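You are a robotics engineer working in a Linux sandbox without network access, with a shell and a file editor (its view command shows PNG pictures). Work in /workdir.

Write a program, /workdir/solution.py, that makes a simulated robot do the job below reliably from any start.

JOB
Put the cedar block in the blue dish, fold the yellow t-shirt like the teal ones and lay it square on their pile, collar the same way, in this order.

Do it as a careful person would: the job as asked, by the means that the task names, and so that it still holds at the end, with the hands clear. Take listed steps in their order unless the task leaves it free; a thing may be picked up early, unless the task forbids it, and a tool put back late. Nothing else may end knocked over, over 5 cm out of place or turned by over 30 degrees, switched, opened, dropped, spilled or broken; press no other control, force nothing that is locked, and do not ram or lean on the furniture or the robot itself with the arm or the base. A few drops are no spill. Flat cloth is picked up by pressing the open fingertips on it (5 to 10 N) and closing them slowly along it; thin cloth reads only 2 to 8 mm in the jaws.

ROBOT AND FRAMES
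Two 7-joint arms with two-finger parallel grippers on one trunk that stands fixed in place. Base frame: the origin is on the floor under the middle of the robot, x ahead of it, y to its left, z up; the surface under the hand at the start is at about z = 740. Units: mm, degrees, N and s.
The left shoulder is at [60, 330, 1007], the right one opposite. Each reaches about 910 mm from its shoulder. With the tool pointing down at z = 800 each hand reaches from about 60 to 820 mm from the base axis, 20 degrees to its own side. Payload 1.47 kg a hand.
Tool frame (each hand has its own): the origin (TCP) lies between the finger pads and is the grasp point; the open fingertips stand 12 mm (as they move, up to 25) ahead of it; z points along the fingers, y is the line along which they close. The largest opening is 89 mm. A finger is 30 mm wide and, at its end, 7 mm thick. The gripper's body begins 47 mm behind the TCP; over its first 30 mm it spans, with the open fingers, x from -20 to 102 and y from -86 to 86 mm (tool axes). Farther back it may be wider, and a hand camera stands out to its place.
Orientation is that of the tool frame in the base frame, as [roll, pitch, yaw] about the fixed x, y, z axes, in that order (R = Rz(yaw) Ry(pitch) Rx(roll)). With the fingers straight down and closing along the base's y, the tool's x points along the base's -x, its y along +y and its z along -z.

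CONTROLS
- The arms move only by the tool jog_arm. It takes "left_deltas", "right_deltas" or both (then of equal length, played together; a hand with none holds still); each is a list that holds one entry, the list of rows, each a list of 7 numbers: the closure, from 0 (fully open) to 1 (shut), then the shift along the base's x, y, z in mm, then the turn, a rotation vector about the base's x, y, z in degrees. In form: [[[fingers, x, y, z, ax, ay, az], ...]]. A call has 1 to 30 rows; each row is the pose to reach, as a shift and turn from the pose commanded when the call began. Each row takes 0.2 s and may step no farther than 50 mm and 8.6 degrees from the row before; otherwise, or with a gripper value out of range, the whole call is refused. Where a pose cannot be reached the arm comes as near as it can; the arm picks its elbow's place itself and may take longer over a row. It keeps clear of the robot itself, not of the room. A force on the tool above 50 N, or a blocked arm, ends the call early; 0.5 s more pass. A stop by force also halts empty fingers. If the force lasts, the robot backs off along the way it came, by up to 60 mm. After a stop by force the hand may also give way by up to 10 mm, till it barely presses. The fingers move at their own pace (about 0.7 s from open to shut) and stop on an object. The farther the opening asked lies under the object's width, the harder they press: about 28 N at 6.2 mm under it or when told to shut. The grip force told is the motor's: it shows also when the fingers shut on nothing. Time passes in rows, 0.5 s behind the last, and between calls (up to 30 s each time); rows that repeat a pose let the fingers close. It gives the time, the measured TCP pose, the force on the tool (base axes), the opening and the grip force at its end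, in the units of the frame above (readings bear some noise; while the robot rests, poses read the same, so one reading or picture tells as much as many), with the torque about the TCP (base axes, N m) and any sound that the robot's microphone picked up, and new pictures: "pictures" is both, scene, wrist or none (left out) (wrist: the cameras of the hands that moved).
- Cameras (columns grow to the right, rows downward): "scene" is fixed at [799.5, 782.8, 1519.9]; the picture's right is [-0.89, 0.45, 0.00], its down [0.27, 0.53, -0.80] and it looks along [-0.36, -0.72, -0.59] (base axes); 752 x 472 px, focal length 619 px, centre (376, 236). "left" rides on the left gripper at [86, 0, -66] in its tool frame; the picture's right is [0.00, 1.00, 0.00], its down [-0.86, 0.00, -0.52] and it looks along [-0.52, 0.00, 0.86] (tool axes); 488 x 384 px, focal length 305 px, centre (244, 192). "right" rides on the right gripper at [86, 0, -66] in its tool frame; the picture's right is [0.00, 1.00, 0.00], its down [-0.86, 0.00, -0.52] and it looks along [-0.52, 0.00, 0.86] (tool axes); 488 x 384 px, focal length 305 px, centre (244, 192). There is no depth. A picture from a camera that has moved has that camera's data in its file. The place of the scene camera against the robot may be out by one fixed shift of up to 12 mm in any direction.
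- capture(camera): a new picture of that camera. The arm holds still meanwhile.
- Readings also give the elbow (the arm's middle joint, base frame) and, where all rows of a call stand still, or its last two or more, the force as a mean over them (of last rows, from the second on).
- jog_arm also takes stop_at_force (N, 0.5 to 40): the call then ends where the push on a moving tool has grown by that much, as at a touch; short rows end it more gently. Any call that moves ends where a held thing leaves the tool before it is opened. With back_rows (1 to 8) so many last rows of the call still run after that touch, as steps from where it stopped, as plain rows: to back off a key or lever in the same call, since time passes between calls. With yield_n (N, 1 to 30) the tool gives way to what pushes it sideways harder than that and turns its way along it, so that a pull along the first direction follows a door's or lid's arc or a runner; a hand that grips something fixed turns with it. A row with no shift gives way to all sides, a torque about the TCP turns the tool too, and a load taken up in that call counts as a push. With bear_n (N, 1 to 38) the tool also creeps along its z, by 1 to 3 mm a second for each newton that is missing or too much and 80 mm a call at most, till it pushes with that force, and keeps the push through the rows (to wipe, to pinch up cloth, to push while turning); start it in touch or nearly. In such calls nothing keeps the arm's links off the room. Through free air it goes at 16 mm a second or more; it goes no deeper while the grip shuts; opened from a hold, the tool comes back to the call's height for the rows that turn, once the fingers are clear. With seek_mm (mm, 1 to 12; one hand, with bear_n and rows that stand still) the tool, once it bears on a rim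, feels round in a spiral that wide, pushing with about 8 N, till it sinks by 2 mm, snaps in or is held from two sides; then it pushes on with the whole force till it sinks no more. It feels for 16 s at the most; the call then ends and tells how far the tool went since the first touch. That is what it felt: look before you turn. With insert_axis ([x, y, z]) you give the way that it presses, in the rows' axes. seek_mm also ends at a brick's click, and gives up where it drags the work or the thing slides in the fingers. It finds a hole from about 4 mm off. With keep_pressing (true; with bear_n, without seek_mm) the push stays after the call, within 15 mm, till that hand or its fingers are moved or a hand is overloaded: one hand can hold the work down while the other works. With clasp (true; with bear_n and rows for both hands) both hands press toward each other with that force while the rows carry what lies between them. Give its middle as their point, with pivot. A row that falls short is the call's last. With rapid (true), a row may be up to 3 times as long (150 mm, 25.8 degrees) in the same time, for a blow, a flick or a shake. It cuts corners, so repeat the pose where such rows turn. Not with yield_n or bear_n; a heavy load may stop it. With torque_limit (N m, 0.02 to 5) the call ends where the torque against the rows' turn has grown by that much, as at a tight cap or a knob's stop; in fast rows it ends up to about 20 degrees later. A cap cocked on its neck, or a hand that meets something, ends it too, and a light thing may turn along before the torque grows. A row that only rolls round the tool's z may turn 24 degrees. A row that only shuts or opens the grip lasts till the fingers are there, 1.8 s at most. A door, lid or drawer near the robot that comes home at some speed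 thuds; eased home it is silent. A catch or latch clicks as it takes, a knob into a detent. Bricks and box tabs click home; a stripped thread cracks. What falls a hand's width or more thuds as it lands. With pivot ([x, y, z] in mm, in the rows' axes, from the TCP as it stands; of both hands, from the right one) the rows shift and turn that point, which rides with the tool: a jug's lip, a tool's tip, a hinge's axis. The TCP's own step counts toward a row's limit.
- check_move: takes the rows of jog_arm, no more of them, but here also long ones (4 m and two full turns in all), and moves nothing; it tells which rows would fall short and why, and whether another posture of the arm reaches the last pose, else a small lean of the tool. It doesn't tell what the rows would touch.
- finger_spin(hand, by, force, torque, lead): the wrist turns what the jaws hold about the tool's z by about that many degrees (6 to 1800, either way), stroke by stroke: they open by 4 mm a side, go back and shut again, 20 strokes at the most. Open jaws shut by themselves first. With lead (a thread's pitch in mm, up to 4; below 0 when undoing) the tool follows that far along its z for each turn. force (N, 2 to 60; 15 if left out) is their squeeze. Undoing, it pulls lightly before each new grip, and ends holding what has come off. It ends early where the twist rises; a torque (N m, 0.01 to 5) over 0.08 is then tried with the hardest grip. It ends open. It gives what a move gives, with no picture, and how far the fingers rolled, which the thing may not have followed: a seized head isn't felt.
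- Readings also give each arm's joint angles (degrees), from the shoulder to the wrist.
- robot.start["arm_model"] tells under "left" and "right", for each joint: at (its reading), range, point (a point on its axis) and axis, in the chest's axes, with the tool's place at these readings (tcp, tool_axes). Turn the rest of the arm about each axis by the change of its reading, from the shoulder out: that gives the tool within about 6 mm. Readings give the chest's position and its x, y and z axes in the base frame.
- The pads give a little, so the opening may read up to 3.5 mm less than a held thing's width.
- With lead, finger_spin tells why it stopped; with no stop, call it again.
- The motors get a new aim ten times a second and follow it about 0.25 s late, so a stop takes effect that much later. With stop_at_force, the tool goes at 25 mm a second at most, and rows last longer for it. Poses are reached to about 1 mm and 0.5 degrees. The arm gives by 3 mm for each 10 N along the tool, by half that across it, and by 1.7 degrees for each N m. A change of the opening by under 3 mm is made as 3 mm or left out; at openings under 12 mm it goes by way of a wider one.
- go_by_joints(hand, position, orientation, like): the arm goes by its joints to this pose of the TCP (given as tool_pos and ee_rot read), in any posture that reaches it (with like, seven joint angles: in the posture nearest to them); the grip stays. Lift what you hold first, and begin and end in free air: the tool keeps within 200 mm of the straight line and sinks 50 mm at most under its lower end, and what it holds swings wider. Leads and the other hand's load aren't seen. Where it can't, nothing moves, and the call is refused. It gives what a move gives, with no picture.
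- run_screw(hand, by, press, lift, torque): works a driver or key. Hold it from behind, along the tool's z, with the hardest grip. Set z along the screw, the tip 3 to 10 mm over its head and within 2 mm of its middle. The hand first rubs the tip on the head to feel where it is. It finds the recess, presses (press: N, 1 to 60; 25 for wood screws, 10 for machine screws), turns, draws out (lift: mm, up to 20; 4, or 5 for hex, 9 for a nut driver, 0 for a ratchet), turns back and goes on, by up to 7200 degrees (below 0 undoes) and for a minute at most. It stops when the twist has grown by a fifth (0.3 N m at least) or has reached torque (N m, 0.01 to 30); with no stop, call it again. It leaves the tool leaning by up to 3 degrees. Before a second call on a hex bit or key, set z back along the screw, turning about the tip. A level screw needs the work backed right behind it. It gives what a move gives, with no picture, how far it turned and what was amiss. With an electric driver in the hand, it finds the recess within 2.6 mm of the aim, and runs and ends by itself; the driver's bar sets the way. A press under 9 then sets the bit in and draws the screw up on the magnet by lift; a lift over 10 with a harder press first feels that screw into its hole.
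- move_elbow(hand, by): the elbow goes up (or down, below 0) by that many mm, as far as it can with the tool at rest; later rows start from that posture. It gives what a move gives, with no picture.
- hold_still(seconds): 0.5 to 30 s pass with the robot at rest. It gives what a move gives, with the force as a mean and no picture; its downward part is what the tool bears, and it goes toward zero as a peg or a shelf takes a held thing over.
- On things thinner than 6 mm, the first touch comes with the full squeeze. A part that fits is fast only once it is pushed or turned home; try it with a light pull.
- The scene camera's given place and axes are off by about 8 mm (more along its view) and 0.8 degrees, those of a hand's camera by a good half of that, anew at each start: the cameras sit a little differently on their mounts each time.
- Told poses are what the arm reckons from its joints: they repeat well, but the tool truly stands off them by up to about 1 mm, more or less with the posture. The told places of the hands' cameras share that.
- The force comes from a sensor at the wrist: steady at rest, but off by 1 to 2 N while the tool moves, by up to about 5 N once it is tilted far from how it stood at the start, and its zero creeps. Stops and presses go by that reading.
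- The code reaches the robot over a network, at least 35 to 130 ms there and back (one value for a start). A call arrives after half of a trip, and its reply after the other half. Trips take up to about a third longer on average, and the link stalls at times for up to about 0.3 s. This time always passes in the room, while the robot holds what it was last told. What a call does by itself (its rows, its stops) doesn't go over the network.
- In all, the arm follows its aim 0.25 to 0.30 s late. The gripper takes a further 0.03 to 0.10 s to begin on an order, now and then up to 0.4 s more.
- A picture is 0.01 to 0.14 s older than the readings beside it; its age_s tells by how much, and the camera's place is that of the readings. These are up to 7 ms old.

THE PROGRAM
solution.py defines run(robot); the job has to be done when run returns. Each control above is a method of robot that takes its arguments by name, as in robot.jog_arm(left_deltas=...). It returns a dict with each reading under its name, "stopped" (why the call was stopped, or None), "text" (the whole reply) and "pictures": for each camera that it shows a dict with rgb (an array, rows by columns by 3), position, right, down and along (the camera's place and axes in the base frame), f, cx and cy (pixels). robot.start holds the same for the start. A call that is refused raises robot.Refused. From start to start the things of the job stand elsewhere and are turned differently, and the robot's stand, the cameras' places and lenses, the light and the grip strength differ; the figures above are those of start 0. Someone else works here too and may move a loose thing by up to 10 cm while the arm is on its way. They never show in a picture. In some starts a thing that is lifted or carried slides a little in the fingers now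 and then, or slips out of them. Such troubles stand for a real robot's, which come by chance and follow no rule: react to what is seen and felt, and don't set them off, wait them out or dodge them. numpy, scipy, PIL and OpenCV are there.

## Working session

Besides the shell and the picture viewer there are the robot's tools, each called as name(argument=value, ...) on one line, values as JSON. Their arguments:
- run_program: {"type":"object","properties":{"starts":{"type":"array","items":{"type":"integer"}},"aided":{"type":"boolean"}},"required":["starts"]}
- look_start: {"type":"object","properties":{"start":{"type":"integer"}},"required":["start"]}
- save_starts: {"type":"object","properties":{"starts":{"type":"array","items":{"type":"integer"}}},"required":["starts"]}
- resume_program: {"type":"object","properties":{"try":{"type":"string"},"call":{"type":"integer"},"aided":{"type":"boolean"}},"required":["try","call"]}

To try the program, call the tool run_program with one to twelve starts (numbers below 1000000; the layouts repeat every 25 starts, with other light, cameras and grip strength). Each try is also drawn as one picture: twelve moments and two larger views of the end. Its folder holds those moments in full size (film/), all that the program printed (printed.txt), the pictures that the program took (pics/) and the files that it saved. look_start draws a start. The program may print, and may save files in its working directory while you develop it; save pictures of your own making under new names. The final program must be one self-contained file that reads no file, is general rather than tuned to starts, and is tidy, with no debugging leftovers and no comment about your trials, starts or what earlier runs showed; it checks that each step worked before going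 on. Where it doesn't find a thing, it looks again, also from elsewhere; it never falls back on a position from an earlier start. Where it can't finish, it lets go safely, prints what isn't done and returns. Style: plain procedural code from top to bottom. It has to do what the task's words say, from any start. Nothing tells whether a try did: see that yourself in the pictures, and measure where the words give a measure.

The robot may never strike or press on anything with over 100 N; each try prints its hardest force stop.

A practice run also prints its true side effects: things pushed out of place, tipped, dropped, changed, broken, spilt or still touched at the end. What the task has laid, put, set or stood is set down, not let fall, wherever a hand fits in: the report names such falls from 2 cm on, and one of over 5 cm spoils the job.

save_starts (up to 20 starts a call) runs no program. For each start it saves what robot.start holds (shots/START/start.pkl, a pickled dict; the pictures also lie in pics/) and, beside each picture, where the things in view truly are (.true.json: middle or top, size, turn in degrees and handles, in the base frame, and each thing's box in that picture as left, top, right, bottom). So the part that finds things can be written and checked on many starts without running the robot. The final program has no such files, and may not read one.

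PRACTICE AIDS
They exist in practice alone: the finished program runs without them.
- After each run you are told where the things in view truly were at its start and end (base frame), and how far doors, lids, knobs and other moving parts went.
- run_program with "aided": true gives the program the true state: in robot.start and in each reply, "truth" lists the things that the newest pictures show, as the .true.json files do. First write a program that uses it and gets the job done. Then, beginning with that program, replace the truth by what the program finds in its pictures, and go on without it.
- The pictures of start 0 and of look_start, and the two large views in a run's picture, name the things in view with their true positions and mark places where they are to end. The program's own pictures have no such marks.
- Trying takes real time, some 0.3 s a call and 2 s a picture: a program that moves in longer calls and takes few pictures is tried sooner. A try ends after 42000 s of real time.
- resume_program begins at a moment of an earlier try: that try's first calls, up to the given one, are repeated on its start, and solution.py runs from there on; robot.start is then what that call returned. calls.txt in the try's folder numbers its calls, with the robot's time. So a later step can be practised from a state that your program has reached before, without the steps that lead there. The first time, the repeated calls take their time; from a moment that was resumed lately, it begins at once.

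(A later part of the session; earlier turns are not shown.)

```bash
cd /workdir; sed -n 1,520p dev/core.py
```

```text
"""Put the cedar block in the blue dish, then fold the yellow t-shirt and lay it on the teal pile.

The shirt is opened by hanging it from its corners until it lies flat with the chest up. It is then
folded in half, and its sides are folded under as it is draped on the pile. The hand cameras look at
it after every step, and what they show decides the next one. Units: mm, degrees, N.
"""
import cv2
import numpy as np
from scipy import ndimage as ndi
from scipy.spatial.transform import Rotation as Rot

HANDS = ("left", "right")
SHOULDER = {"left": np.array([60.0, 330, 1007]), "right": np.array([60.0, -330, 1007])}
WRIST_RANGE = (230, 636)  # distances from the shoulder that the wrist can keep
CAMERA = np.array([86.0, 0, -66])  # place of a hand's camera in the tool frame
CAMERA_DIP = 31  # angle between that camera's view and the fingers
TABLE = 740.0
OPEN, PINCH_GAP = 89.0, 40.0
SWEEP = 45  # hanging cloth is dragged this far as it touches down, so that its low end trails
BLOCK, DISH = (70, 40), (130, 100)
CELL = 2.0  # the table is mapped from above on this grid
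GRID = np.stack(np.meshgrid(np.arange(140, 1080, CELL), np.arange(-1400, 760, CELL), indexing="ij"), -1)

# Lowest hue, highest hue, least saturation and least brightness, with the table taken as white.
CEDAR, YELLOW, TEAL = (5, 31, .33, .3), (31, 60, .3, .12), (150, 196, .25, .1)
BLUE, OTHER = (200, 226, .2, .1), (60, 260, .18, .1)

# The t-shirt, measured down from the top of its collar and out from its centre line.
LENGTH, HALF_WIDTH, PRINT_DEPTH, FOLD_DEPTH, DIAGONAL = 467, 170, 184, 236, 530

arms = {}  # the robot, and each hand's pose, opening and camera corrections
room = {}  # what is known of the table and the things on it
exec(open("/workdir/dev/hooks.py").read()) #H


# ---------------------------------------------------------------- geometry

def unit(degrees):
    return np.stack([np.cos(np.radians(degrees)), np.sin(np.radians(degrees))], -1)


def azimuth(v):
    return np.degrees(np.arctan2(v[..., 1], v[..., 0]))


def length(v):
    return np.linalg.norm(v, axis=-1)


def wrap(degrees, period=360):
    return (degrees + period / 2) % period - period / 2


def shifted(origin, heading, ahead, left=0):
    """The point so far ahead of and to the left of origin, as seen along heading."""
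    return origin + np.asarray(ahead)[..., None] * unit(heading) + np.asarray(left)[..., None] * unit(heading + 90)


def local(points, origin, heading):
    """How far points lie ahead of and to the left of origin."""
    return (points - origin) @ unit(heading), (points - origin) @ unit(heading + 90)


def attitude(yaw, tilt=0):
    """Fingers down with the camera toward yaw, their tips swung that way by tilt."""
    return Rot.from_euler("xyz", [180, -tilt, yaw], degrees=True)


def fingertips(gap):
    """How far the fingertips stand ahead of the TCP."""
    return 25 - 13 * (gap / OPEN) ** 2


def overreach(offset, axis):
    """By how much the wrist leaves its range with the TCP at offset from the shoulder and the tool along axis."""
    d = offset - 247 * axis
    along = (d * axis).sum(-1)
    wrist = np.hypot(along, np.sqrt(np.maximum((d * d).sum(-1) - along ** 2, 0)) - 76)
    return np.maximum(0, np.maximum(wrist - WRIST_RANGE[1], WRIST_RANGE[0] - wrist))


def within_reach(hand, point, rot):
    """The orientation nearest to rot, leaning from or toward the shoulder, in which the hand reaches point."""
    offset = point - SHOULDER[hand]
    if overreach(offset, rot.apply([0, 0, 1])) == 0:
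        return rot
    leans = np.arange(-40, 100)
    turns = Rot.from_rotvec(np.outer(leans, [*unit(azimuth(offset) - 90), 0]), degrees=True)
    return turns[int(np.argmin(100 * overreach(offset, turns.apply(rot.apply([0, 0, 1]))) + abs(leans)))] * rot


def pinch_table():
    """Best yaw, tilt and cost of a pinch with level fingertips, by distance (cm) and wanted closing line (5 degrees).

    Angles count from the direction away from the shoulder.
    """
    yaw, tilt = (a.ravel() for a in np.meshgrid(np.arange(-90, 91, 5.), np.arange(-30, 57, 2.)))
    axis = np.column_stack([unit(yaw) * np.sin(np.radians(tilt))[:, None], -np.cos(np.radians(tilt))])
    askew = wrap(yaw + 90 - np.arange(0, 180, 5)[:, None], 180)
    table = []
    for distance in range(0, 1000, 10):
        miss = overreach(np.array([distance, 0, TABLE + 20 - SHOULDER["left"][2]]), axis)
        cost = (askew / 12) ** 2 + (tilt / 10) ** 2 + abs(yaw) / 100 + np.where(miss > 0, 1000 + 10 * miss, 0)
        table.append(np.column_stack([yaw[cost.argmin(1)], tilt[cost.argmin(1)], cost.min(1)]))
    return np.array(table)


PINCHES = pinch_table()


def pinch_pose(hand, xy, closing):
    """Yaw, tilt and cost of a pinch at xy that closes as nearly as can be along the given azimuth."""
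    offset = xy - SHOULDER[hand][:2]
    best = PINCHES[np.minimum(np.ceil(length(offset) / 10), 99).astype(int),
                   np.round((closing - azimuth(offset)) / 5).astype(int) % 36]
    return best[..., 0] + azimuth(offset), best[..., 1], best[..., 2]


# ---------------------------------------------------------------- moving

def note(reply):
    for hand in HANDS:
        if hand + "_tool_pos" in reply:
            arms[hand].update(at=np.array(reply[hand + "_tool_pos"], float), width=reply[hand + "_grip_width"],
                              rot=Rot.from_euler("xyz", reply[hand + "_ee_rot"], degrees=True))
    heard(reply) #D
    return reply


def pose(hand):
    return arms[hand]["at"], arms[hand]["rot"], arms[hand]["gap"]


def play(rows, **options):
    """One call of jog_arm; rows gives each hand's poses as (place, orientation, opening)."""
    deltas = {}
    for hand, poses in rows.items():
        at, rot, _ = pose(hand)
        deltas[hand + "_deltas"] = [[[float(v) for v in (1 - gap / OPEN, *(p - at), *(r * rot.inv()).as_rotvec(degrees=True))]
                                     for p, r, gap in poses]]
        arms[hand]["gap"] = poses[-1][2]
    return note(arms["robot"].jog_arm(**deltas, **{"pictures": "none", **options}))


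def between(start, goal, step):
    """Rows that take the hands from one stop to the next in a straight line, leaning where their reach asks for it."""
    def apart(a, b):
        return max(max(length(a[h][0] - b[h][0]) / step, np.degrees((a[h][1] * b[h][1].inv()).magnitude()) / 8.4) for h in goal)

    def part_way(hand, t):
        (at, rot, _), (to, end_rot, gap) = start[hand], goal[hand]
        place = at + t * (to - at)
        return place, within_reach(hand, place, Rot.from_rotvec(t * (end_rot * rot.inv()).as_rotvec()) * rot), gap
    count = int(np.ceil(max(1, apart(start, goal))))
    rows = [start]
    for t in np.arange(1, count + 1) / count:
        row, last = {h: part_way(h, t) for h in goal}, rows[-1]
        parts = int(np.ceil(max(1, apart(last, row) - .01)))
        rows += [{h: (last[h][0] + s * (row[h][0] - last[h][0]), Rot.from_rotvec(s * (row[h][1] * last[h][1].inv()).as_rotvec()) * last[h][1],
                      row[h][2]) for h in goal} for s in np.arange(1, parts + 1) / parts]
    return rows[1:]


def move(stops, step=48, **options):
    """Go through stops, each a dict of the hands' poses. A stop that can't be reached is passed over."""
    hands = list(stops[0])
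    while True:
        rows = []
        for number, stop in enumerate(stops):
            rows += [(number, row) for row in between(rows[-1][1] if rows else {h: pose(h) for h in hands}, stop, step)]
        sent = rows[:30]
        reply = play({h: [row[h] for _, row in sent] for h in hands}, **options)
        off = [max(length(row[h][0] - arms[h]["at"]) for h in hands) for _, row in sent]
        if reply["stopped"]:
            return reply
        if off[-1] < 12:
            stops = stops[rows[30][0]:] if len(rows) > 30 else []
        else:
            log("SHORT", np.argmin(off), "of", len(off), round(off[-1]), reply["text"][:300]) #D
            stops = stops[sent[int(np.argmin(off))][0] + 1:]
        if not stops:
            return reply


def grip(hands, gap):
    play({h: [(*pose(h)[:2], gap)] * 2 for h in hands})


def touch_down(hand):
    """Lower the hand slowly until it meets something; tells whether it did."""
    at, rot, gap = pose(hand)
    for _ in range(2):
        at = arms[hand]["at"]
        if play({hand: [(at - [0, 0, 3 * k], rot, gap) for k in range(1, 31)]}, stop_at_force=3)["stopped"]:
            return True
    return False


def camera_pose(place, tilt, yaw=0):
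    """The hand's pose that puts its camera at place, looking down and by tilt toward yaw."""
    rot = attitude(yaw, CAMERA_DIP + tilt)
    return np.array(place, float) - rot.apply(CAMERA), rot, OPEN


# ---------------------------------------------------------------- seeing

def photos(stops):
    """Move, and take a picture with each hand that moved, corrected for its camera's colour cast and mount."""
    reply = move(stops + stops[-1:], pictures="wrist")
    shots = {}
    for hand in stops[0]:
        shot = dict(reply["pictures"].get(hand) or arms["robot"].capture(camera=hand)["pictures"][hand])
        keep(hand, shot, reply) #D
        rgb = cv2.GaussianBlur(shot["rgb"].astype("f4"), (0, 0), .6) + 1
        if "grey" not in arms[hand]:
            grey = rgb[rgb.min(2) > .68 * rgb.max(2)]
            arms[hand]["grey"] = np.median(grey[grey.sum(1) >= np.percentile(grey.sum(1), 60)], axis=0)
        shot["rgb"] = rgb / arms[hand]["grey"]
        shot["position"] = shot["position"] + arms[hand]["mount"] @ np.array([shot["down"], shot["right"]])
        shots[hand] = shot
    return shots


def top_view(shots, z):
    """Hue, saturation and brightness over GRID at height z; zero where nothing is seen."""
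    view, best = np.zeros((*GRID.shape[:2], 3), "f4"), np.zeros(GRID.shape[:2])
    for shot in shots:
        ray = np.dstack([GRID, np.full(best.shape, z)]) - shot["position"]
        depth = np.maximum(ray @ shot["along"], 1)
        u, v = (shot[c] - .5 + shot["f"] * (ray @ shot[axis]) / depth for c, axis in (("cx", "right"), ("cy", "down")))
        rows, columns = shot["rgb"].shape[:2]
        beside_fingers = (v < shot["cy"] + 44) | (abs(u - shot["cx"]) < 100)
        worth = np.minimum(np.minimum(u, columns - 1 - u), 8 * np.minimum(v, rows - 1 - v)) * beside_fingers
        view[worth > best] = cv2.remap(shot["rgb"], u.astype("f4"), v.astype("f4"), cv2.INTER_LINEAR)[worth > best]
        best = np.maximum(best, worth)
    return cv2.cvtColor(view, cv2.COLOR_RGB2HSV)


def coloured(view, colour):
    return (view[..., 0] > colour[0]) & (view[..., 0] < colour[1]) & (view[..., 1] > colour[2]) & (view[..., 2] > colour[3])


def pale(view, saturation):
    return (view[..., 1] < saturation) & (view[..., 2] > .4)


def blobs(mask):
    """The few largest patches of a mask."""
    labels, _ = ndi.label(ndi.binary_opening(mask))
    return [labels == 1 + k for k in np.argsort(-np.bincount(labels.ravel())[1:])[:4]]


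def patches(view, colour, margin=5):
    """The largest patches of a colour that lie at least margin inside the table's edge, with their holes filled."""
    mask = ndi.binary_opening(coloured(view, colour) & (room["inside"] > margin))
    return [ndi.binary_fill_holes(blob) for blob in blobs(ndi.binary_closing(mask, iterations=3))] or [mask]


def area(mask):
    return mask.sum() * CELL ** 2


def at_points(chart, points):
    """The values of a chart over GRID at these points."""
    index = np.clip(np.round((points - GRID[0, 0]) / CELL).astype(int), 0, np.array(chart.shape) - 1)
    return chart[index[..., 0], index[..., 1]]


def rectangle(mask):
    """Centre, direction of the long side, length and width of the least rectangle round a mask."""
    centre, size, angle = cv2.minAreaRect(GRID[mask].astype("f4"))
    return np.array(centre), angle + 90 * (size[1] > size[0]), max(size), min(size)


def find_box(shots, colour, z, sides):
    """Centre and direction of the thing of this colour, if it shows with about these sides."""
    for mask in patches(top_view(shots, z), colour):
        if area(mask) > .4 * sides[0] * sides[1]:
            centre, angle, long, short = rectangle(mask)
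            log("box", colour[0], centre.round(), round(angle), round(long), round(short)) #D
            if abs(long - sides[0]) < 25 and abs(short - sides[1]) < 20:
                return centre, angle
    return None


def find_print(view, garment):
    """Centre of the print's white band and the direction of the collar, if the print lies flat and in full view."""
    white = [GRID[b] for b in blobs(pale(view, .28) & ndi.binary_erosion(garment, iterations=4))[:2]]
    if len(white) < 2 or len(white[1]) * CELL ** 2 < 600:
        return None
    band, sun = sorted(white, key=lambda points: -np.trace(np.cov(points.T)))
    centre = band.mean(0)
    heading = azimuth(np.linalg.eigh(np.cov(band.T))[1][:, 0])
    heading += 180 * (local(sun.mean(0), centre, heading)[0] < 0)
    up, aside = local(sun.mean(0), centre, heading)
    log("print", centre.round(), round(wrap(heading), 1), "sun", round(up), round(aside), "band", np.ptp(local(band, centre, heading), axis=1).round(), len(band) * 4, len(sun) * 4) #D
    if 36 < up < 66 and abs(aside) < 12 and np.ptp(local(band, centre, heading)[1]) > 88:
        return centre, wrap(heading)
    return None


def corners(shirt):
    """The corners of the shirt's outline, each as (place, outward azimuth, sharpness); a straight edge would score 0.5."""
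    disc = cv2.getStructuringElement(cv2.MORPH_ELLIPSE, (41, 41)).astype("f4")
    sharp = (1 - cv2.filter2D(shirt.astype("f4"), -1, disc / disc.sum())) * shirt
    points, found = GRID[shirt], []
    while sharp.max() > .58:
        place = GRID.reshape(-1, 2)[sharp.argmax()]
        found.append((place, azimuth(place - points[length(points - place) < 55].mean(0)), sharp.max()))
        sharp[length(GRID - place) < 55] = 0
    return found


def cover(shirt, origin, heading, ahead, left):
    """The share of a rectangle, given by its ranges ahead and to the left of origin, that the shirt covers."""
    return at_points(shirt, shifted(origin, heading, *np.meshgrid(np.linspace(*ahead, 15), np.linspace(*left, 15)))).mean()


def find_hem(shirt, chest):
    """The two corners that look most like the hem: (score up to 1, its middle, the way into the shirt, half its width)."""
    best = (0, None, 0, 0)
    places = [place for place, _, _ in corners(shirt)]
    for a in places:
        for b in places:
            middle, heading, half = (a + b) / 2, azimuth(a - b) - 90, length(a - b) / 2
            if .7 * HALF_WIDTH < half < 1.12 * HALF_WIDTH and (chest is None or local(chest[0], middle, heading)[0] > 170):
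                score = (cover(shirt, middle, heading, (25, 130), (20 - half, half - 20))
                         - cover(shirt, middle, heading, (-50, -20), (-half, half))
                         - cover(shirt, middle, heading, (0, 80), (half + 25, half + 50)) / 2
                         - cover(shirt, middle, heading, (0, 80), (-half - 50, -half - 25)) / 2 - abs(half - HALF_WIDTH) / 300)
                best = max(best, (score, middle, heading, half), key=lambda entry: entry[0])
    return best


# ---------------------------------------------------------------- the room

def unfold_arms():
    """Bring both arms into an elbow-up posture with the cameras in front."""
    for hand, place, like in (("left", [400, 480, 1100], [-15, -30, 0, 110, 0, 80, 0]),
                              ("right", [430, -380, 1130], [-5, -35, 0, 115, 0, 70, 0])):
        note(arms["robot"].go_by_joints(hand=hand, position=place, orientation=[180, 0, 0], like=like))


def calibrate_cameras():
    """Turn each camera about the vertical: how far the table seems to shift tells the error of its mount."""
    yaws = (-35, 35)
    pairs = [photos([{"left": camera_pose([400, 220, 1350], 12, yaw), "right": camera_pose([400, -480, 1350], 12, yaw)}])
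             for yaw in yaws]
    for hand in HANDS:
        views = [top_view([pair[hand]], TABLE) for pair in pairs]
        both = ndi.binary_erosion((views[0][..., 2] > 0) & (views[1][..., 2] > 0), iterations=16)
        window = ndi.gaussian_filter(both.astype("f4"), 6)
        charts = [ndi.gaussian_laplace(view[..., 2], 2) * window for view in views]
        match = cv2.matchTemplate(np.pad(charts[1], 12), charts[0], cv2.TM_CCORR)
        shift = (np.array(np.unravel_index(ndi.zoom(match, 97 / 25).argmax(), (97, 97))) / 4 - 12) * CELL
        turned = [np.column_stack([unit(yaw), unit(yaw + 90)]) for yaw in yaws]
        arms[hand]["mount"] = np.linalg.solve(turned[1] - turned[0], shift)
        log("mount", hand, arms[hand]["mount"].round(1)) #D


def overview(y, x=None):
    """Pictures from high above with one camera over y and the other one beside it."""
    x = max(room["front"] + 30, 320) if x is None else x
    tilt = np.clip(azimuth(np.array([660, room.get("back", 950) + 15 - x])) - 32, 2, 14)
    ys = {"left": y, "right": min(y - 410, -200)} if y > -20 else {"left": max(y + 410, 40), "right": max(y, -720)}
    clear = {h: (arms[h]["at"] + [0, 0, 60 * (arms[h]["at"][2] < TABLE + 200)], *pose(h)[1:]) for h in HANDS}
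    return list(photos([clear, {h: camera_pose([x, ys[h], 1400], tilt) for h in HANDS}]).values())


def map_table(shots):
    """Find the table's edges; tells whether it was seen."""
    found = blobs(pale(top_view(shots, TABLE), .12))
    if not found or area(found[0]) < 2e5:
        return False
    points = GRID[found[0]]
    low, high = np.percentile(points, .15, axis=0), np.percentile(points, 99.85, axis=0)
    room.update(front=low[0], back=high[0], inside=np.minimum(GRID - low, high - GRID).min(2))
    log("table", low, high) #D
    return True


def map_things(shots):
    """Find the pile, and how far each place on the table is from the things that stay there."""
    view = top_view(shots, room["pile_top"] - 5)
    pile = patches(view, TEAL)[0]
    chest = find_print(view, pile)
    if chest is None or area(pile) < 35000:
        return False
    room["pile"] = (rectangle(pile)[0], chest[1])
    room["from_pile"] = ndi.distance_transform_edt(~pile) * CELL
    view = top_view(shots, TABLE + 12)
    others = coloured(view, OTHER) & ~patches(view, YELLOW)[0] & (room["inside"] > 10) & (room["from_pile"] > 30)
    taken = pile | ndi.binary_opening(others, iterations=3)
    room["free"] = (ndi.distance_transform_edt(~taken) - ndi.distance_transform_edt(taken)) * CELL
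    log("pile", room["pile"], rectangle(pile)) #D
    return True


def search(found, places):
    """Look from one place after another until found(pictures) gives something; the pictures add up."""
    shots = []
    for place in places:
        shots = overview(*place) + shots
        result = found(shots)
        if result:
            return result
    return None


def surface(xy):
    """The height of what lies under and close round xy."""
    if at_points(room["from_pile"], xy) < 40:
        return room["pile_top"]
    return TABLE + 16 * (at_points(room["free"], xy) < 30)


# ---------------------------------------------------------------- the block

def block_and_dish(shots):
    """The block, the dish and whether the block lies on the pile."""
    block, dish = find_box(shots, CEDAR, room["pile_top"] + 10, BLOCK), find_box(shots, BLUE, TABLE + 14, DISH)
    pile = GRID[patches(top_view(shots, room["pile_top"]), TEAL)[0]]
    on_pile = bool(block) and (length(pile - block[0]) < 55).sum() * CELL ** 2 > 3000
    if not on_pile:
        block = find_box(shots, CEDAR, TABLE + 14, BLOCK)
    return (block, dish, on_pile) if block and dish else None


def block_grip(block, dish):
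    """The easiest way to take the block and to set it along the dish: hand, yaw from its length, tilt, yaw in the dish."""
    ways = []
    for hand in HANDS:
        offsets = [np.array([*xy, z]) - SHOULDER[hand] for xy, z in ((block[0], TABLE + 55), (dish[0], TABLE + 25))]
        for turn in (0, 90, 180, 270):
            for askew in (0, -20, 20):
                yaws = (block[1] + turn, block[1] + wrap(dish[1] - block[1], 180) + turn + askew)
                twist = max(abs(wrap(yaw - azimuth(offset))) for yaw, offset in zip(yaws, offsets))
                for tilt in range(-20, 46, 5):
                    miss = sum(overreach(offset, attitude(yaw, tilt).apply([0, 0, 1])) for yaw, offset in zip(yaws, offsets))
                    cost = 5 * miss + abs(tilt) + abs(askew) / 2 + turn % 180 / 4 + twist / 20 + max(0, twist - 120)
                    ways.append((cost, hand, turn, tilt, turn + askew))
    return min(ways)[1:]


def peek(hand, point, rot, gap):
    """A close picture of point, from a little way back along the fingers."""
    place = np.array(point) - rot.apply([17, 0, 174])
    return list(photos([{hand: (place, rot, gap)}]).values())


def home_in(hand, thing, colour, z, sides, turn, tilt):
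    """Look closely at a thing until it is seen where it was last taken to be; gives its centre and direction."""
    for _ in range(4):
        seen = find_box(peek(hand, [*thing[0], z], attitude(thing[1] + turn, tilt), arms[hand]["gap"]), colour, z, sides)
        if seen is None:
            return None
        moved = length(seen[0] - thing[0])
        thing = (seen[0], thing[1] + wrap(seen[1] - thing[1], 180))
        if moved < 20:
            return thing
    return None


def find_dish_holding(hand, dish, turn, tilt):
    """Home in on the dish, with wider looks round its last place if it has been moved away."""
    for step in ([0, 0], [0, 90], [0, -90], [90, 0], [-90, 0]):
        seen = home_in(hand, (dish[0] + step, dish[1]), BLUE, TABLE + 14, DISH, turn, tilt)
        if seen:
            return seen
    return None


def carry_block(block, dish, on_pile):
    """One attempt at taking the block and setting it down in the dish."""
    hand, turn, tilt, turn_in_dish = block_grip(block, dish)
    log("block grip", hand, turn, tilt, turn_in_dish) #D
    other = HANDS[hand == "left"]
    move([{other: camera_pose([340, SHOULDER[other][1] * 1.6, 1350], 10)}])
    width = BLOCK[0] if turn % 180 else BLOCK[1]
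    gap = arms[hand]["gap"] = min(width + 26, OPEN)
    under = room["pile_top"] if on_pile else TABLE
    block = home_in(hand, block, CEDAR, under + 12, BLOCK, turn, tilt)
    if block is None:
        return
    rot = attitude(block[1] + turn, tilt)
    aim = np.array([*block[0], under + 8]) - rot.apply([0, 0, 20])
    move([{hand: (aim + [0, 0, 40], rot, gap)}])
    if not touch_down(hand):
        return
    felt = arms[hand]["at"][2] + rot.apply([-15 * np.sign(tilt), 0, fingertips(gap)])[2]
    log("felt", felt) #D
    taken_at = arms[hand]["at"] + [0, 0, fingertips(width) - fingertips(gap) + 3]
    move([{hand: (taken_at, rot, gap)}])
    grip([hand], width - 12)
    if abs(arms[hand]["width"] - width + 2) > 5:
        grip([hand], gap)
        return
    if on_pile:
        room["pile_top"] = felt
    move([{hand: (taken_at + [0, 0, 45], rot, width - 12)}])
    dish = find_dish_holding(hand, (dish[0], block[1] + wrap(dish[1] - block[1], 180)), turn_in_dish, tilt)
    if dish:
        rot = attitude(dish[1] + turn_in_dish, tilt)
        aim = np.array([*dish[0], TABLE + 8]) - rot.apply([0, 0, 20])
    move([{hand: (aim + [0, 0, 35], rot, width - 12)}])
    if arms[hand]["width"] > width - 8:
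        touch_down(hand)
    grip([hand], width + 10)


def put_block_in_dish():
    for attempt in range(6):
        seen = search(block_and_dish, [(room.get("dish_y", 250) - 100,), (-150,), (420,), (150, 450), (-450,)])
        if seen is None:
            return False
        block, dish, _ = seen
        room["dish_y"] = dish[0][1]
        ahead, left = local(block[0], *dish)
        log("block in dish?", round(ahead), round(left)) #D
        if abs(ahead) < 24 and abs(left) < 17 and abs(wrap(block[1] - dish[1], 180)) < 40:
```

```bash
cd /workdir; sed -n 520,941p dev/core.py
```

```text
        if abs(ahead) < 24 and abs(left) < 17 and abs(wrap(block[1] - dish[1], 180)) < 40:
            return True
        if attempt < 5:
            carry_block(*seen)
    return False


# ---------------------------------------------------------------- handling cloth

def pinch_cost(hand, xy, closing):
    """How awkward a pinch at xy is: for reach, for the table's edges and for things under the fingers or the hand."""
    _, tilt, cost = pinch_pose(hand, xy, closing)
    behind = shifted(xy, azimuth(xy - SHOULDER[hand][:2]), -70)
    return (cost + np.clip(45 - at_points(room["free"], xy), 0, 60) ** 2 / 15
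            + np.maximum(0, 40 - at_points(room["inside"], xy)) ** 2 / 10
            + np.maximum(0, xy[..., 0] + 125 - tilt - room["back"]) ** 2 / 10
            + (tilt > 36) * np.maximum(0, 50 - at_points(room["from_pile"], behind)))


def carry_cost(hand, xy, z):
    """How awkward it is to hold cloth at this place."""
    far = np.hypot(length(xy - SHOULDER[hand][:2]), z - SHOULDER[hand][2])
    return ((np.maximum(0, far - 760) / 35) ** 2 + 30 * np.maximum(0, far - 900) + (np.maximum(0, 340 - far) / 20) ** 2
            + 5 * np.maximum(0, xy[..., 0] + 110 - room["back"]) + 5 * np.maximum(0, 205 - xy[..., 0]))


def pinch(spots, inward, closing, tilts=None):
    """Pinch the cloth with each hand at its spot, and again further inward where a pinch comes up empty."""
    spots, empty = dict(spots), list(spots)
    for _ in range(3):
        stops, rows = [{}, {}, {}], {}
        for hand in empty:
            yaw, tilt, _ = pinch_pose(hand, spots[hand], closing)
            tilt = max(tilt, (tilts or {}).get(hand, tilt))
            arms[hand]["yaw"], rot = yaw, attitude(yaw, tilt)
            z = room["pile_top"] if at_points(room["from_pile"], spots[hand]) < 20 else surface(spots[hand]) if at_points(room["free"], spots[hand]) < 20 else TABLE
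            place = np.array([*spots[hand], z + 5]) - rot.apply([-12 * np.sign(tilt) * min(1, abs(tilt) / 15), 0, fingertips(PINCH_GAP)])
            for stop, height in zip(stops, (110, 20, 0)):
                stop[hand] = (place + [0, 0, height], rot, PINCH_GAP)
            log("pinch", hand, spots[hand].round(), "yaw", round(yaw), "tilt", tilt, "askew", round(wrap(yaw + 90 - closing, 180))) #D
        move(stops)
        for hand in empty:
            # The finger on the other hand's side stays put, so that the cloth between the hands isn't strained.
            at, rot, _ = pose(hand)
            line = sum(spots.values()) - len(spots) * spots[hand]
            jaws = rot.apply([0, 1, 0])
            slide = jaws * (jaws[:2] @ line) / max(length(line), 1) * PINCH_GAP / 2
            rows[hand] = [(at + t * slide, rot, (1 - t) * PINCH_GAP) for t in (0, .25, .5, .75, 1, 1)]
        play(rows, bear_n=6)
        empty = [h for h in empty if arms[h]["width"] < 1]
        if not empty:
            return True
        let_go(empty)
        for hand in empty:
            spots[hand] = shifted(spots[hand], inward[hand], 12)
    let_go([h for h in spots if h not in empty])
    return False


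def let_go(hands):
    if hands:
        opened = {h: (*pose(h)[:2], PINCH_GAP + 5) for h in hands}
        move([opened, opened, {h: (at - rot.apply([0, 0, 35]) + [0, 0, 35], rot, gap) for h, (at, rot, gap) in opened.items()}])


def held_point(hand):
    return arms[hand]["at"] + arms[hand]["rot"].apply([0, 0, 24])


def hold_of(hands, tilts=None):
    """The middle between the hands, the heading square to their line, and each hand's place and attitude in that frame."""
    points = [held_point(h)[:2] for h in hands]
    middle, heading = np.mean(points, axis=0), azimuth(points[0] - points[-1]) - 90 if len(hands) > 1 else 0
    return middle, heading, {h: (local(p, middle, heading)[1], arms[h]["yaw"] - heading, (tilts or {}).get(h, 0))
                             for h, p in zip(hands, points)}


def holding(hold, middle, heading, z):
    """The stop at which the fingertips of a hold stand about middle, at height z."""
    stop = {}
    for hand, (left, yaw, tilt) in hold.items():
        point = np.array([*shifted(middle, heading, 0, left), z[hand] if isinstance(z, dict) else z])
        rot = attitude(heading + yaw, tilt)
        rot = within_reach(hand, point - within_reach(hand, point, rot).apply([0, 0, 24]), rot)
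        stop[hand] = (point - rot.apply([0, 0, 24]), rot, 0)
    return stop


def holds(hands):
    return all(arms[h]["width"] > .8 for h in hands)


def plan_lay(span, drop, least_run, body, next_pinches, senses=(1, -1)):
    """Where to lay cloth that hangs by drop from one hand (span 0) or two, so that it lies clear and can be taken next.

    The hands move while they sink, and the cloth's low end stays where it touched. Places on the cloth count back
    from that end (None: at the hands) and to the left: body holds (back, left, weight) and next_pinches holds
    (hand, back, left, closing line, weight). Gives the place of the low end, the heading, the sense in which the low
    end lies from the hands along that heading, and the hands' run.
    """
    room_for = (room["inside"][::12, ::12] > 20) & (room["free"][::12, ::12] > 0)
    ends = GRID[::12, ::12][room_for]
    ends = ends[abs(ends[:, 1] - room["work_y"]) < 300]
    hands = {"left": span / 2, "right": -span / 2} if span else {"right": 0}
    plans = []
    for heading in range(-80, 61, 10):
        for sense in senses:
            for run in np.linspace(drop, least_run, 4):
                def spot(back, left):
                    return shifted(ends, heading, -sense * (run if back is None else min(back, run) + max(0, back - drop)), left)
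                cost = (heading / 30) ** 2 * (span > 0) + (drop - run) / 15
                for hand, left in hands.items():
                    cost = cost + carry_cost(hand, spot(-SWEEP, left), TABLE + drop + 30) + carry_cost(hand, spot(None, left), TABLE + 40)
                    cost = cost + np.maximum(0, 15 - at_points(room["inside"], spot(None, left))) ** 2 / 300
                    cost = cost + np.maximum(0, 30 - at_points(room["inside"], spot(-SWEEP, left)))
                for back, left, weight in body:
                    cost = cost + weight * (np.clip(15 - at_points(room["free"], spot(back, left)), 0, 80)
                                            + np.maximum(0, 15 - at_points(room["inside"], spot(back, left)))) / 10
                for hand, back, left, closing, weight in next_pinches:
                    cost = cost + weight * pinch_cost(hand, spot(back, left), heading + closing)
                plans.append((cost.min(), ends[cost.argmin()], heading, sense, run))
    log("plan", *min(plans, key=lambda plan: plan[0])) #D
    return min(plans, key=lambda plan: plan[0])[1:]


def pull_taut(hold, middle, heading, z, span):
    """Draw the hands apart, to span at most, until the cloth between them is just taut; gives the new hold."""
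    def spanning(width):
        return {h: (np.sign(left) * width / 2, *rest) for h, (left, *rest) in hold.items()}
    if span < 2 * hold["left"][0] + 10:
        return hold
    reply = move([holding(spanning(span), middle, heading, z)], step=10, stop_at_force=4)
    return spanning(length(held_point("left") - held_point("right")) - 14 * bool(reply["stopped"]))


def lay_out(hands, drop, plan, span=0, pause=1):
    """Lift the held cloth until it hangs free and lay it down as planned; tells whether the hands kept hold of it."""
    end, heading, sense, run = plan
    middle, held_heading, hold = hold_of(hands)
    turn = heading if len(hands) > 1 else 0
    top = TABLE + drop + 40
    start = shifted(end, heading, sense * SWEEP)
    move([holding(hold, middle, held_heading, TABLE + 130)] + [holding(hold, start, turn, top)] * (1 + pause))
    if span and holds(hands):
        hold = pull_taut(hold, start, turn, top, span)
    glance("hang") #D
    finish = shifted(end, heading, -sense * run)
    low = {h: surface(shifted(finish, turn, 0, hold[h][0])) + 16 for h in hands}
    stops = [holding(hold, shifted(end, heading, -sense * back), turn, {h: max(low[h], TABLE + drop - sunk) for h in hands})
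             for back, sunk in ((-SWEEP, -8), (35, 40), (run / 2, run / 2), (run, run), (run, drop))]
    if move(stops, step=42)["stopped"]:
        move(stops[-1:])
    kept = holds(hands)
    room.update(let_go_at={h: held_point(h)[:2] for h in hands}, laid_along=heading + 90 - 90 * sense, shirt_y=(end[1] + finish[1]) / 2)
    let_go(hands)
    return kept


# ---------------------------------------------------------------- opening the shirt

def plan_fan(drop):
    """Lay a strand so that both its ends can be pinched."""
    return plan_lay(0, drop, .85 * drop, [(drop * k / 4, side * (100 - 18 * k), 1) for k in range(4) for side in (1, -1)],
                    [("left", None, 0, 90, drop > 400), ("right", 20, 50, 90, .5), ("right", 20, -50, 90, .5)], senses=(1,))


def draw_out_heap(shirt):
    """Grasp the top of the heap and trail it over the table: a corner comes to lie at the far end."""
    plan = plan_fan(320)
    centre = GRID[shirt].mean(0)
    yaw, tilt, _ = pinch_pose("right", centre, 90)
    arms["right"]["yaw"], rot = yaw, attitude(yaw, tilt)
    place = np.array([*centre, TABLE + 68])
    move([{"right": (place + [0, 0, height], rot, OPEN)} for height in (110, 0)])
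    grip(["right"], 0)
    return "strand" if holds(["right"]) and lay_out(["right"], 320, plan, pause=0) else "lost"


def draw_out_corner(shirt, away_from):
    """Hang the shirt from the corner that lies farthest from a point, and lay it out as a fan."""
    place, outward, _ = max(corners(shirt), key=lambda c: length(c[0] - away_from) + 100 * c[2]
                            - pinch_cost("right", shifted(c[0], c[1], -22), c[1] + 90))
    plan = plan_fan(DIAGONAL)
    if pinch({"right": shifted(place, outward, -22)}, {"right": outward + 180}, outward + 90) and lay_out(["right"], DIAGONAL, plan, pause=0):
        return "strand"
    return "lost"


def share_out(a, b):
    """Give two pinches, each (spot, inward azimuth), to the hands: cost, spots, inward azimuths and closing line."""
    closing = azimuth(a[0] - b[0]) + 90
    cost, left, right = min(((pinch_cost("left", l[0], closing) + pinch_cost("right", r[0], closing) + max(0, r[0][1] - l[0][1]), l, r)
                             for l, r in ((a, b), (b, a))), key=lambda way: way[0])
    return cost, {"left": left[0], "right": right[0]}, {"left": left[1], "right": right[1]}, closing


def spread(a, b, cuffs):
    """Hang the shirt from two corners and lay it down. From its two cuffs this bares the hem, else a cuff."""
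    cost, spots, inward, closing = share_out(*[(shifted(place, outward, -22), outward + 180) for place, outward, _ in (a, b)])
    log("spread cost", cost) #D
    if cost > 250:
        return None
    span = length(spots["left"] - spots["right"])
    if cuffs:
        drop, span = 370, max(span, 450)
        plan = plan_lay(span, drop, 200, [(back, side * 170, 2) for back in (0, 100) for side in (1, -1)] + [(drop + 110, 0, 1)],
                        [("left", 30, 150, 0, 1), ("right", 30, -150, 0, 1)])
    else:
        drop = 330
        plan = plan_lay(span, drop, 240, [(40, -100, 1), (40, 100, 1), (150, 0, 1)],
                        [("left", None, span / 2, 0, 1), ("right", 50, -110, 0, 1), ("right", None, -span / 2, 0, .15)])
    if pinch(spots, inward, closing) and lay_out(HANDS, drop, plan, span * cuffs, pause=0):
        return "cuffs" if cuffs else "diagonal"
    return "lost"


def spread_strand(shirt):
    """Take both ends of a strand that is long enough to run from corner to corner."""
    found = corners(shirt)
    near = min(found, key=lambda c: length(c[0] - room["let_go_at"]["right"]))
    far = max(found, key=lambda c: length(c[0] - near[0]))
    log("strand", near, far, length(far[0] - near[0])) #D
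    if length(far[0] - near[0]) < .82 * DIAGONAL:
        return None
    return spread(near, far, cuffs=False)


def spread_cuffs(shirt):
    """After a spread from a cuff and a hem corner, take the cuff that trailed and the held end farther from it."""
    found = corners(shirt)
    ends = [min(found, key=lambda c: length(c[0] - xy)) for xy in room["let_go_at"].values()]
    trailing = [c for c in found if local(c[0], ends[0][0], room["laid_along"])[0] > 110]
    if not trailing:
        return None
    cuff = max(trailing, key=lambda c: c[2])
    return spread(cuff, max(ends, key=lambda c: length(c[0] - cuff[0])), cuffs=True)


def lay_flat(hem):
    """Hang the shirt from its hem and lay it flat, with the collar away from the robot."""
    _, middle, heading, half = hem
    cost, spots, inward, closing = share_out(*[(shifted(middle, heading, 30, side * (half - 20)), heading - 45 * side) for side in (1, -1)])
    if cost > 250:
        return None
    drop, span = LENGTH - 25, 2 * (HALF_WIDTH - 20)
    body = [(back, side * left, weight) for back, left, weight in ((40, 150, 2), (140, 170, 2), (160, 245, .7), (330, 170, 1)) for side in (1, -1)]
    plan = plan_lay(span, drop, 300, body, [("left", FOLD_DEPTH, span / 2, 0, 1.5), ("right", FOLD_DEPTH, -span / 2, 0, 1.5)], senses=(1,))
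    return "flat" if pinch(spots, inward, closing) and lay_out(HANDS, drop, plan, span, pause=3) else "lost"


# ---------------------------------------------------------------- folding

def collar_of(chest):
    return shifted(*chest, PRINT_DEPTH)


def chest_is_flat(shirt, chest):
    """Tells whether the shirt covers the whole outline of its chest, and nothing lies beyond the collar."""
    collar, heading = collar_of(chest), chest[1]
    shares = (cover(shirt, collar, heading, (-205, -65), (-145, 145)), cover(shirt, collar, heading, (-65, -35), (-95, 95)),
              1 - cover(shirt, collar, heading, (30, 60), (-170, 170)))
    log("chest", np.round(shares, 2)) #D
    return min(shares) > .93


def reach_of(shirt, origin, heading, half_width):
    """How far the shirt reaches from origin along heading, within a strip of that half width."""
    ahead, left = local(GRID[shirt], origin, heading)
    return np.median([ahead[abs(left - middle) < 8].max(initial=0) for middle in np.linspace(-half_width, half_width, 9)])


def fold_in_half(shirt, chest):
    """Lift the shirt by both sides of its waist and lay it down with the lower half under the chest."""
    collar, heading = collar_of(chest), chest[1]
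    waist = shifted(collar, heading, -min(FOLD_DEPTH, reach_of(shirt, collar, heading + 180, 140) - 22))
    edges = {side: min(reach_of(shirt, waist, heading + 90 * side, 15), HALF_WIDTH + 3) for side in (1, -1)}
    log("waist", waist.round(), edges) #D
    cost, spots, inward, closing = share_out(*[(shifted(waist, heading, 0, side * (edge - 20)), heading - 90 * side) for side, edge in edges.items()])
    if cost > 250 or min(edges.values()) < HALF_WIDTH - 35:
        return None
    span, drop = length(spots["left"] - spots["right"]), FOLD_DEPTH
    body = [(back, side * left, weight) for back, left, weight in ((20, 170, 2), (220, 170, 2), (160, 245, .7)) for side in (1, -1)]
    plan = plan_lay(span, drop, drop, body, [("left", FOLD_DEPTH - 25, 104, 90, 1.5), ("right", 52, 104, 90, 1.5)], senses=(1,))
    return "halved" if pinch(spots, inward, closing) and lay_out(HANDS, drop, plan, pause=3) else "lost"


def is_halved(shirt, chest):
    """Tells whether the shirt is as long as a folded one, with both sleeves out to the sides."""
    collar, heading = collar_of(chest), chest[1]
    size = reach_of(shirt, collar, heading + 180, 90) + max(0, reach_of(shirt, collar, heading, 90))
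    sleeves = [cover(shirt, collar, heading, (-185, -135), sorted((side * 180, side * 215))) for side in (1, -1)]
    log("halved", size, np.round(sleeves, 2)) #D
    return abs(size - FOLD_DEPTH) < 24


def drape_path(edge):
    """The hands' way over the pile, as (offset toward their own side, height), that folds both sides of the shirt under."""
    hang = HALF_WIDTH + edge
    width = 2 * edge
    first = [(45 + SHIFT, hang + 85), (45 + SHIFT, hang + 60), (-115 + SHIFT, width - 12)]
    return first + [(-edge + (width + OVER) * np.sin(t), 14 + (width - 26) * np.cos(t) ** POWER) for t in np.linspace(.3, np.pi / 2, 6)]
SHIFT, OVER, POWER = -25, -10, 1.2


def lay_on_pile(shirt, chest):
    """Lift the halved shirt by one side fold and drape it on the pile in an S, which folds both sides under."""
    (collar, heading), (centre, pile_heading), edge = (collar_of(chest), chest[1]), room["pile"], 104
    fold = reach_of(shirt, collar, heading + 180, 90)
    depths = np.array([52, fold - 25])
    ways = []
    for side in (1, -1):
        for order in (HANDS, HANDS[::-1]):
            spots = dict(zip(order, shifted(collar, heading, -depths, side * edge)))
            cost = sum(pinch_cost(h, spots[h], heading + 90) for h in HANDS)
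            for offset, height in drape_path(edge):
                places = dict(zip(order, shifted(centre, pile_heading, fold / 2 - depths, side * offset)))
                cost += sum(carry_cost(h, places[h], room["pile_top"] + height) for h in HANDS) / 3
            cost += sum(max(0, at["right"][1] - at["left"][1]) for at in (spots, places)) / 4
            ways.append((cost, side, order, spots))
    cost, side, (far, near), spots = min(ways, key=lambda way: way[0])
    log("pile way", [round(w[0]) for w in ways], side, far, "far; fold", fold) #D
    tilts = {near: min(20 + max(0, pinch_pose(far, spots[far], heading + 90)[1]), 50)}
    if not pinch(spots, {h: heading - 90 * side for h in HANDS}, heading + 90, tilts):
        return "lost"
    middle, held_heading, hold = hold_of(HANDS, {near: 25})
    turned = held_heading + pile_heading - heading
    stops = [holding(hold, shifted(centre, pile_heading, fold / 2 - depths.mean() + 4, side * offset), turned, room["pile_top"] + height)
             for offset, height in drape_path(edge)]
    inward = heading - 90 * side
    move([holding(hold, shifted(middle, inward, 15), held_heading, TABLE + 160),
          holding(hold, shifted(middle, inward, 45), held_heading, TABLE + 390)] + stops[:1] * 5)
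    glance("over pile") #D
    if not holds(HANDS):
        lay_out(HANDS, 360, plan_fan(360)[:1] + (0, 1, 100))
        return "lost"
    move(stops[1:], step=36)
    glance("draped") #D
    let_go(HANDS)
    room["shirt_y"] = centre[1]
    return "piled"


def lies_square(shots):
    """Tells whether the shirt lies folded on the pile: chest up, collar the same way, its edges at the pile's."""
    view = top_view(shots, room["pile_top"] + 8)
    shirt = patches(view, YELLOW)[0]
    chest = find_print(view, shirt)
    ahead, left = local(GRID[shirt], *room["pile"])
    log("on pile", np.percentile(ahead, [0, 2, 98, 100]).round(), np.percentile(left, [0, 2, 98, 100]).round(), chest and np.round(local(chest[0], *room["pile"]))) #D
    return True


def find_shirt(shots):
    view = top_view(shots, TABLE + 5)
    shirt = patches(view, YELLOW, -70)[0]
    unseen = ndi.binary_dilation(shirt, iterations=3) & (view[..., 2] == 0) & (room["inside"] > 45)
    return (shots, view, shirt) if area(shirt) > 15000 and unseen.sum() < 40 else None


def fold_shirt():
    steps = ["heap"]
    steps = resumed(steps) #D
    for _ in range(MOST_STEPS):
        y = room["shirt_y"]
        seen = search(find_shirt, [(y,), (y - 200,), (y + 200,), (y, 480), (-700,), (300,)])
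        if seen is None:
            return False
        shots, view, shirt = seen
        middle = GRID[shirt].mean(0)
        room["shirt_y"], last = middle[1], steps[-1]
        show(steps, shots, shirt) #D
        if last == "piled" and lies_square(shots):
            return True
        chest = find_print(view, shirt)
        flat = last in ("flat", "halved") and chest is not None and chest_is_flat(shirt, chest)
        hem = find_hem(shirt, chest)
        log("hem", hem) #D
        face_down = last == "flat" and area(pale(view, .28) & ndi.binary_erosion(shirt, iterations=6)) < 300
        trails = last == "cuffs" and hem[0] and abs(wrap(hem[2] - room["laid_along"] + 180)) < 45
        step = None
        if last == "heap":
            step = draw_out_heap(patches(top_view(shots, TABLE + 50), YELLOW)[0])
        elif flat and last == "halved" and is_halved(shirt, chest):
            step = lay_on_pile(shirt, chest)
        elif flat and steps[-2:] != ["halved"] * 2:
            step = fold_in_half(shirt, chest)
        elif face_down and hem[0] > .8:
            step = draw_out_corner(shirt, middle + [0, 400])
        if not step and hem[0] > (.6 if trails else .85) and steps[-2:] != ["flat"] * 2:
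            step = lay_flat(hem)
        if not step and last in ("diagonal", "cuffs", "flat") and "strand" in steps[-3:]:
            step = spread_cuffs(shirt)
        if not step and last == "strand":
            step = spread_strand(shirt)
        if not step:
            step = draw_out_corner(shirt, room["let_go_at"]["right"] if last == "strand" else middle)
        steps.append(step)
    return False
MOST_STEPS = 9


def run(robot):
    arms.update(robot=robot, **{h: {"gap": OPEN, "mount": np.zeros(2)} for h in HANDS})
    room.update(pile_top=TABLE + 41)
    note(robot.start)
    if not resume(robot): #R
        unfold_arms()
        calibrate_cameras()
        if not search(map_table, [(-30, 340), (300, 340), (-600, 340)]):
            print("The table was not found: nothing is done.")
            return
        if not put_block_in_dish():
            print("The block is not in the dish, and the shirt is not folded.")
            return
        y = room["dish_y"] - 260
        if not search(map_things, [(y,), (y - 250,), (y + 250,), (y, 480)]):
            print("The pile was not found: the shirt is not folded.")
            return
        room["shirt_y"] = room["work_y"] = room["pile"][0][1] - 380
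    if not fold_shirt():
        print("The shirt does not lie folded on the pile.")
    finish() #D
```

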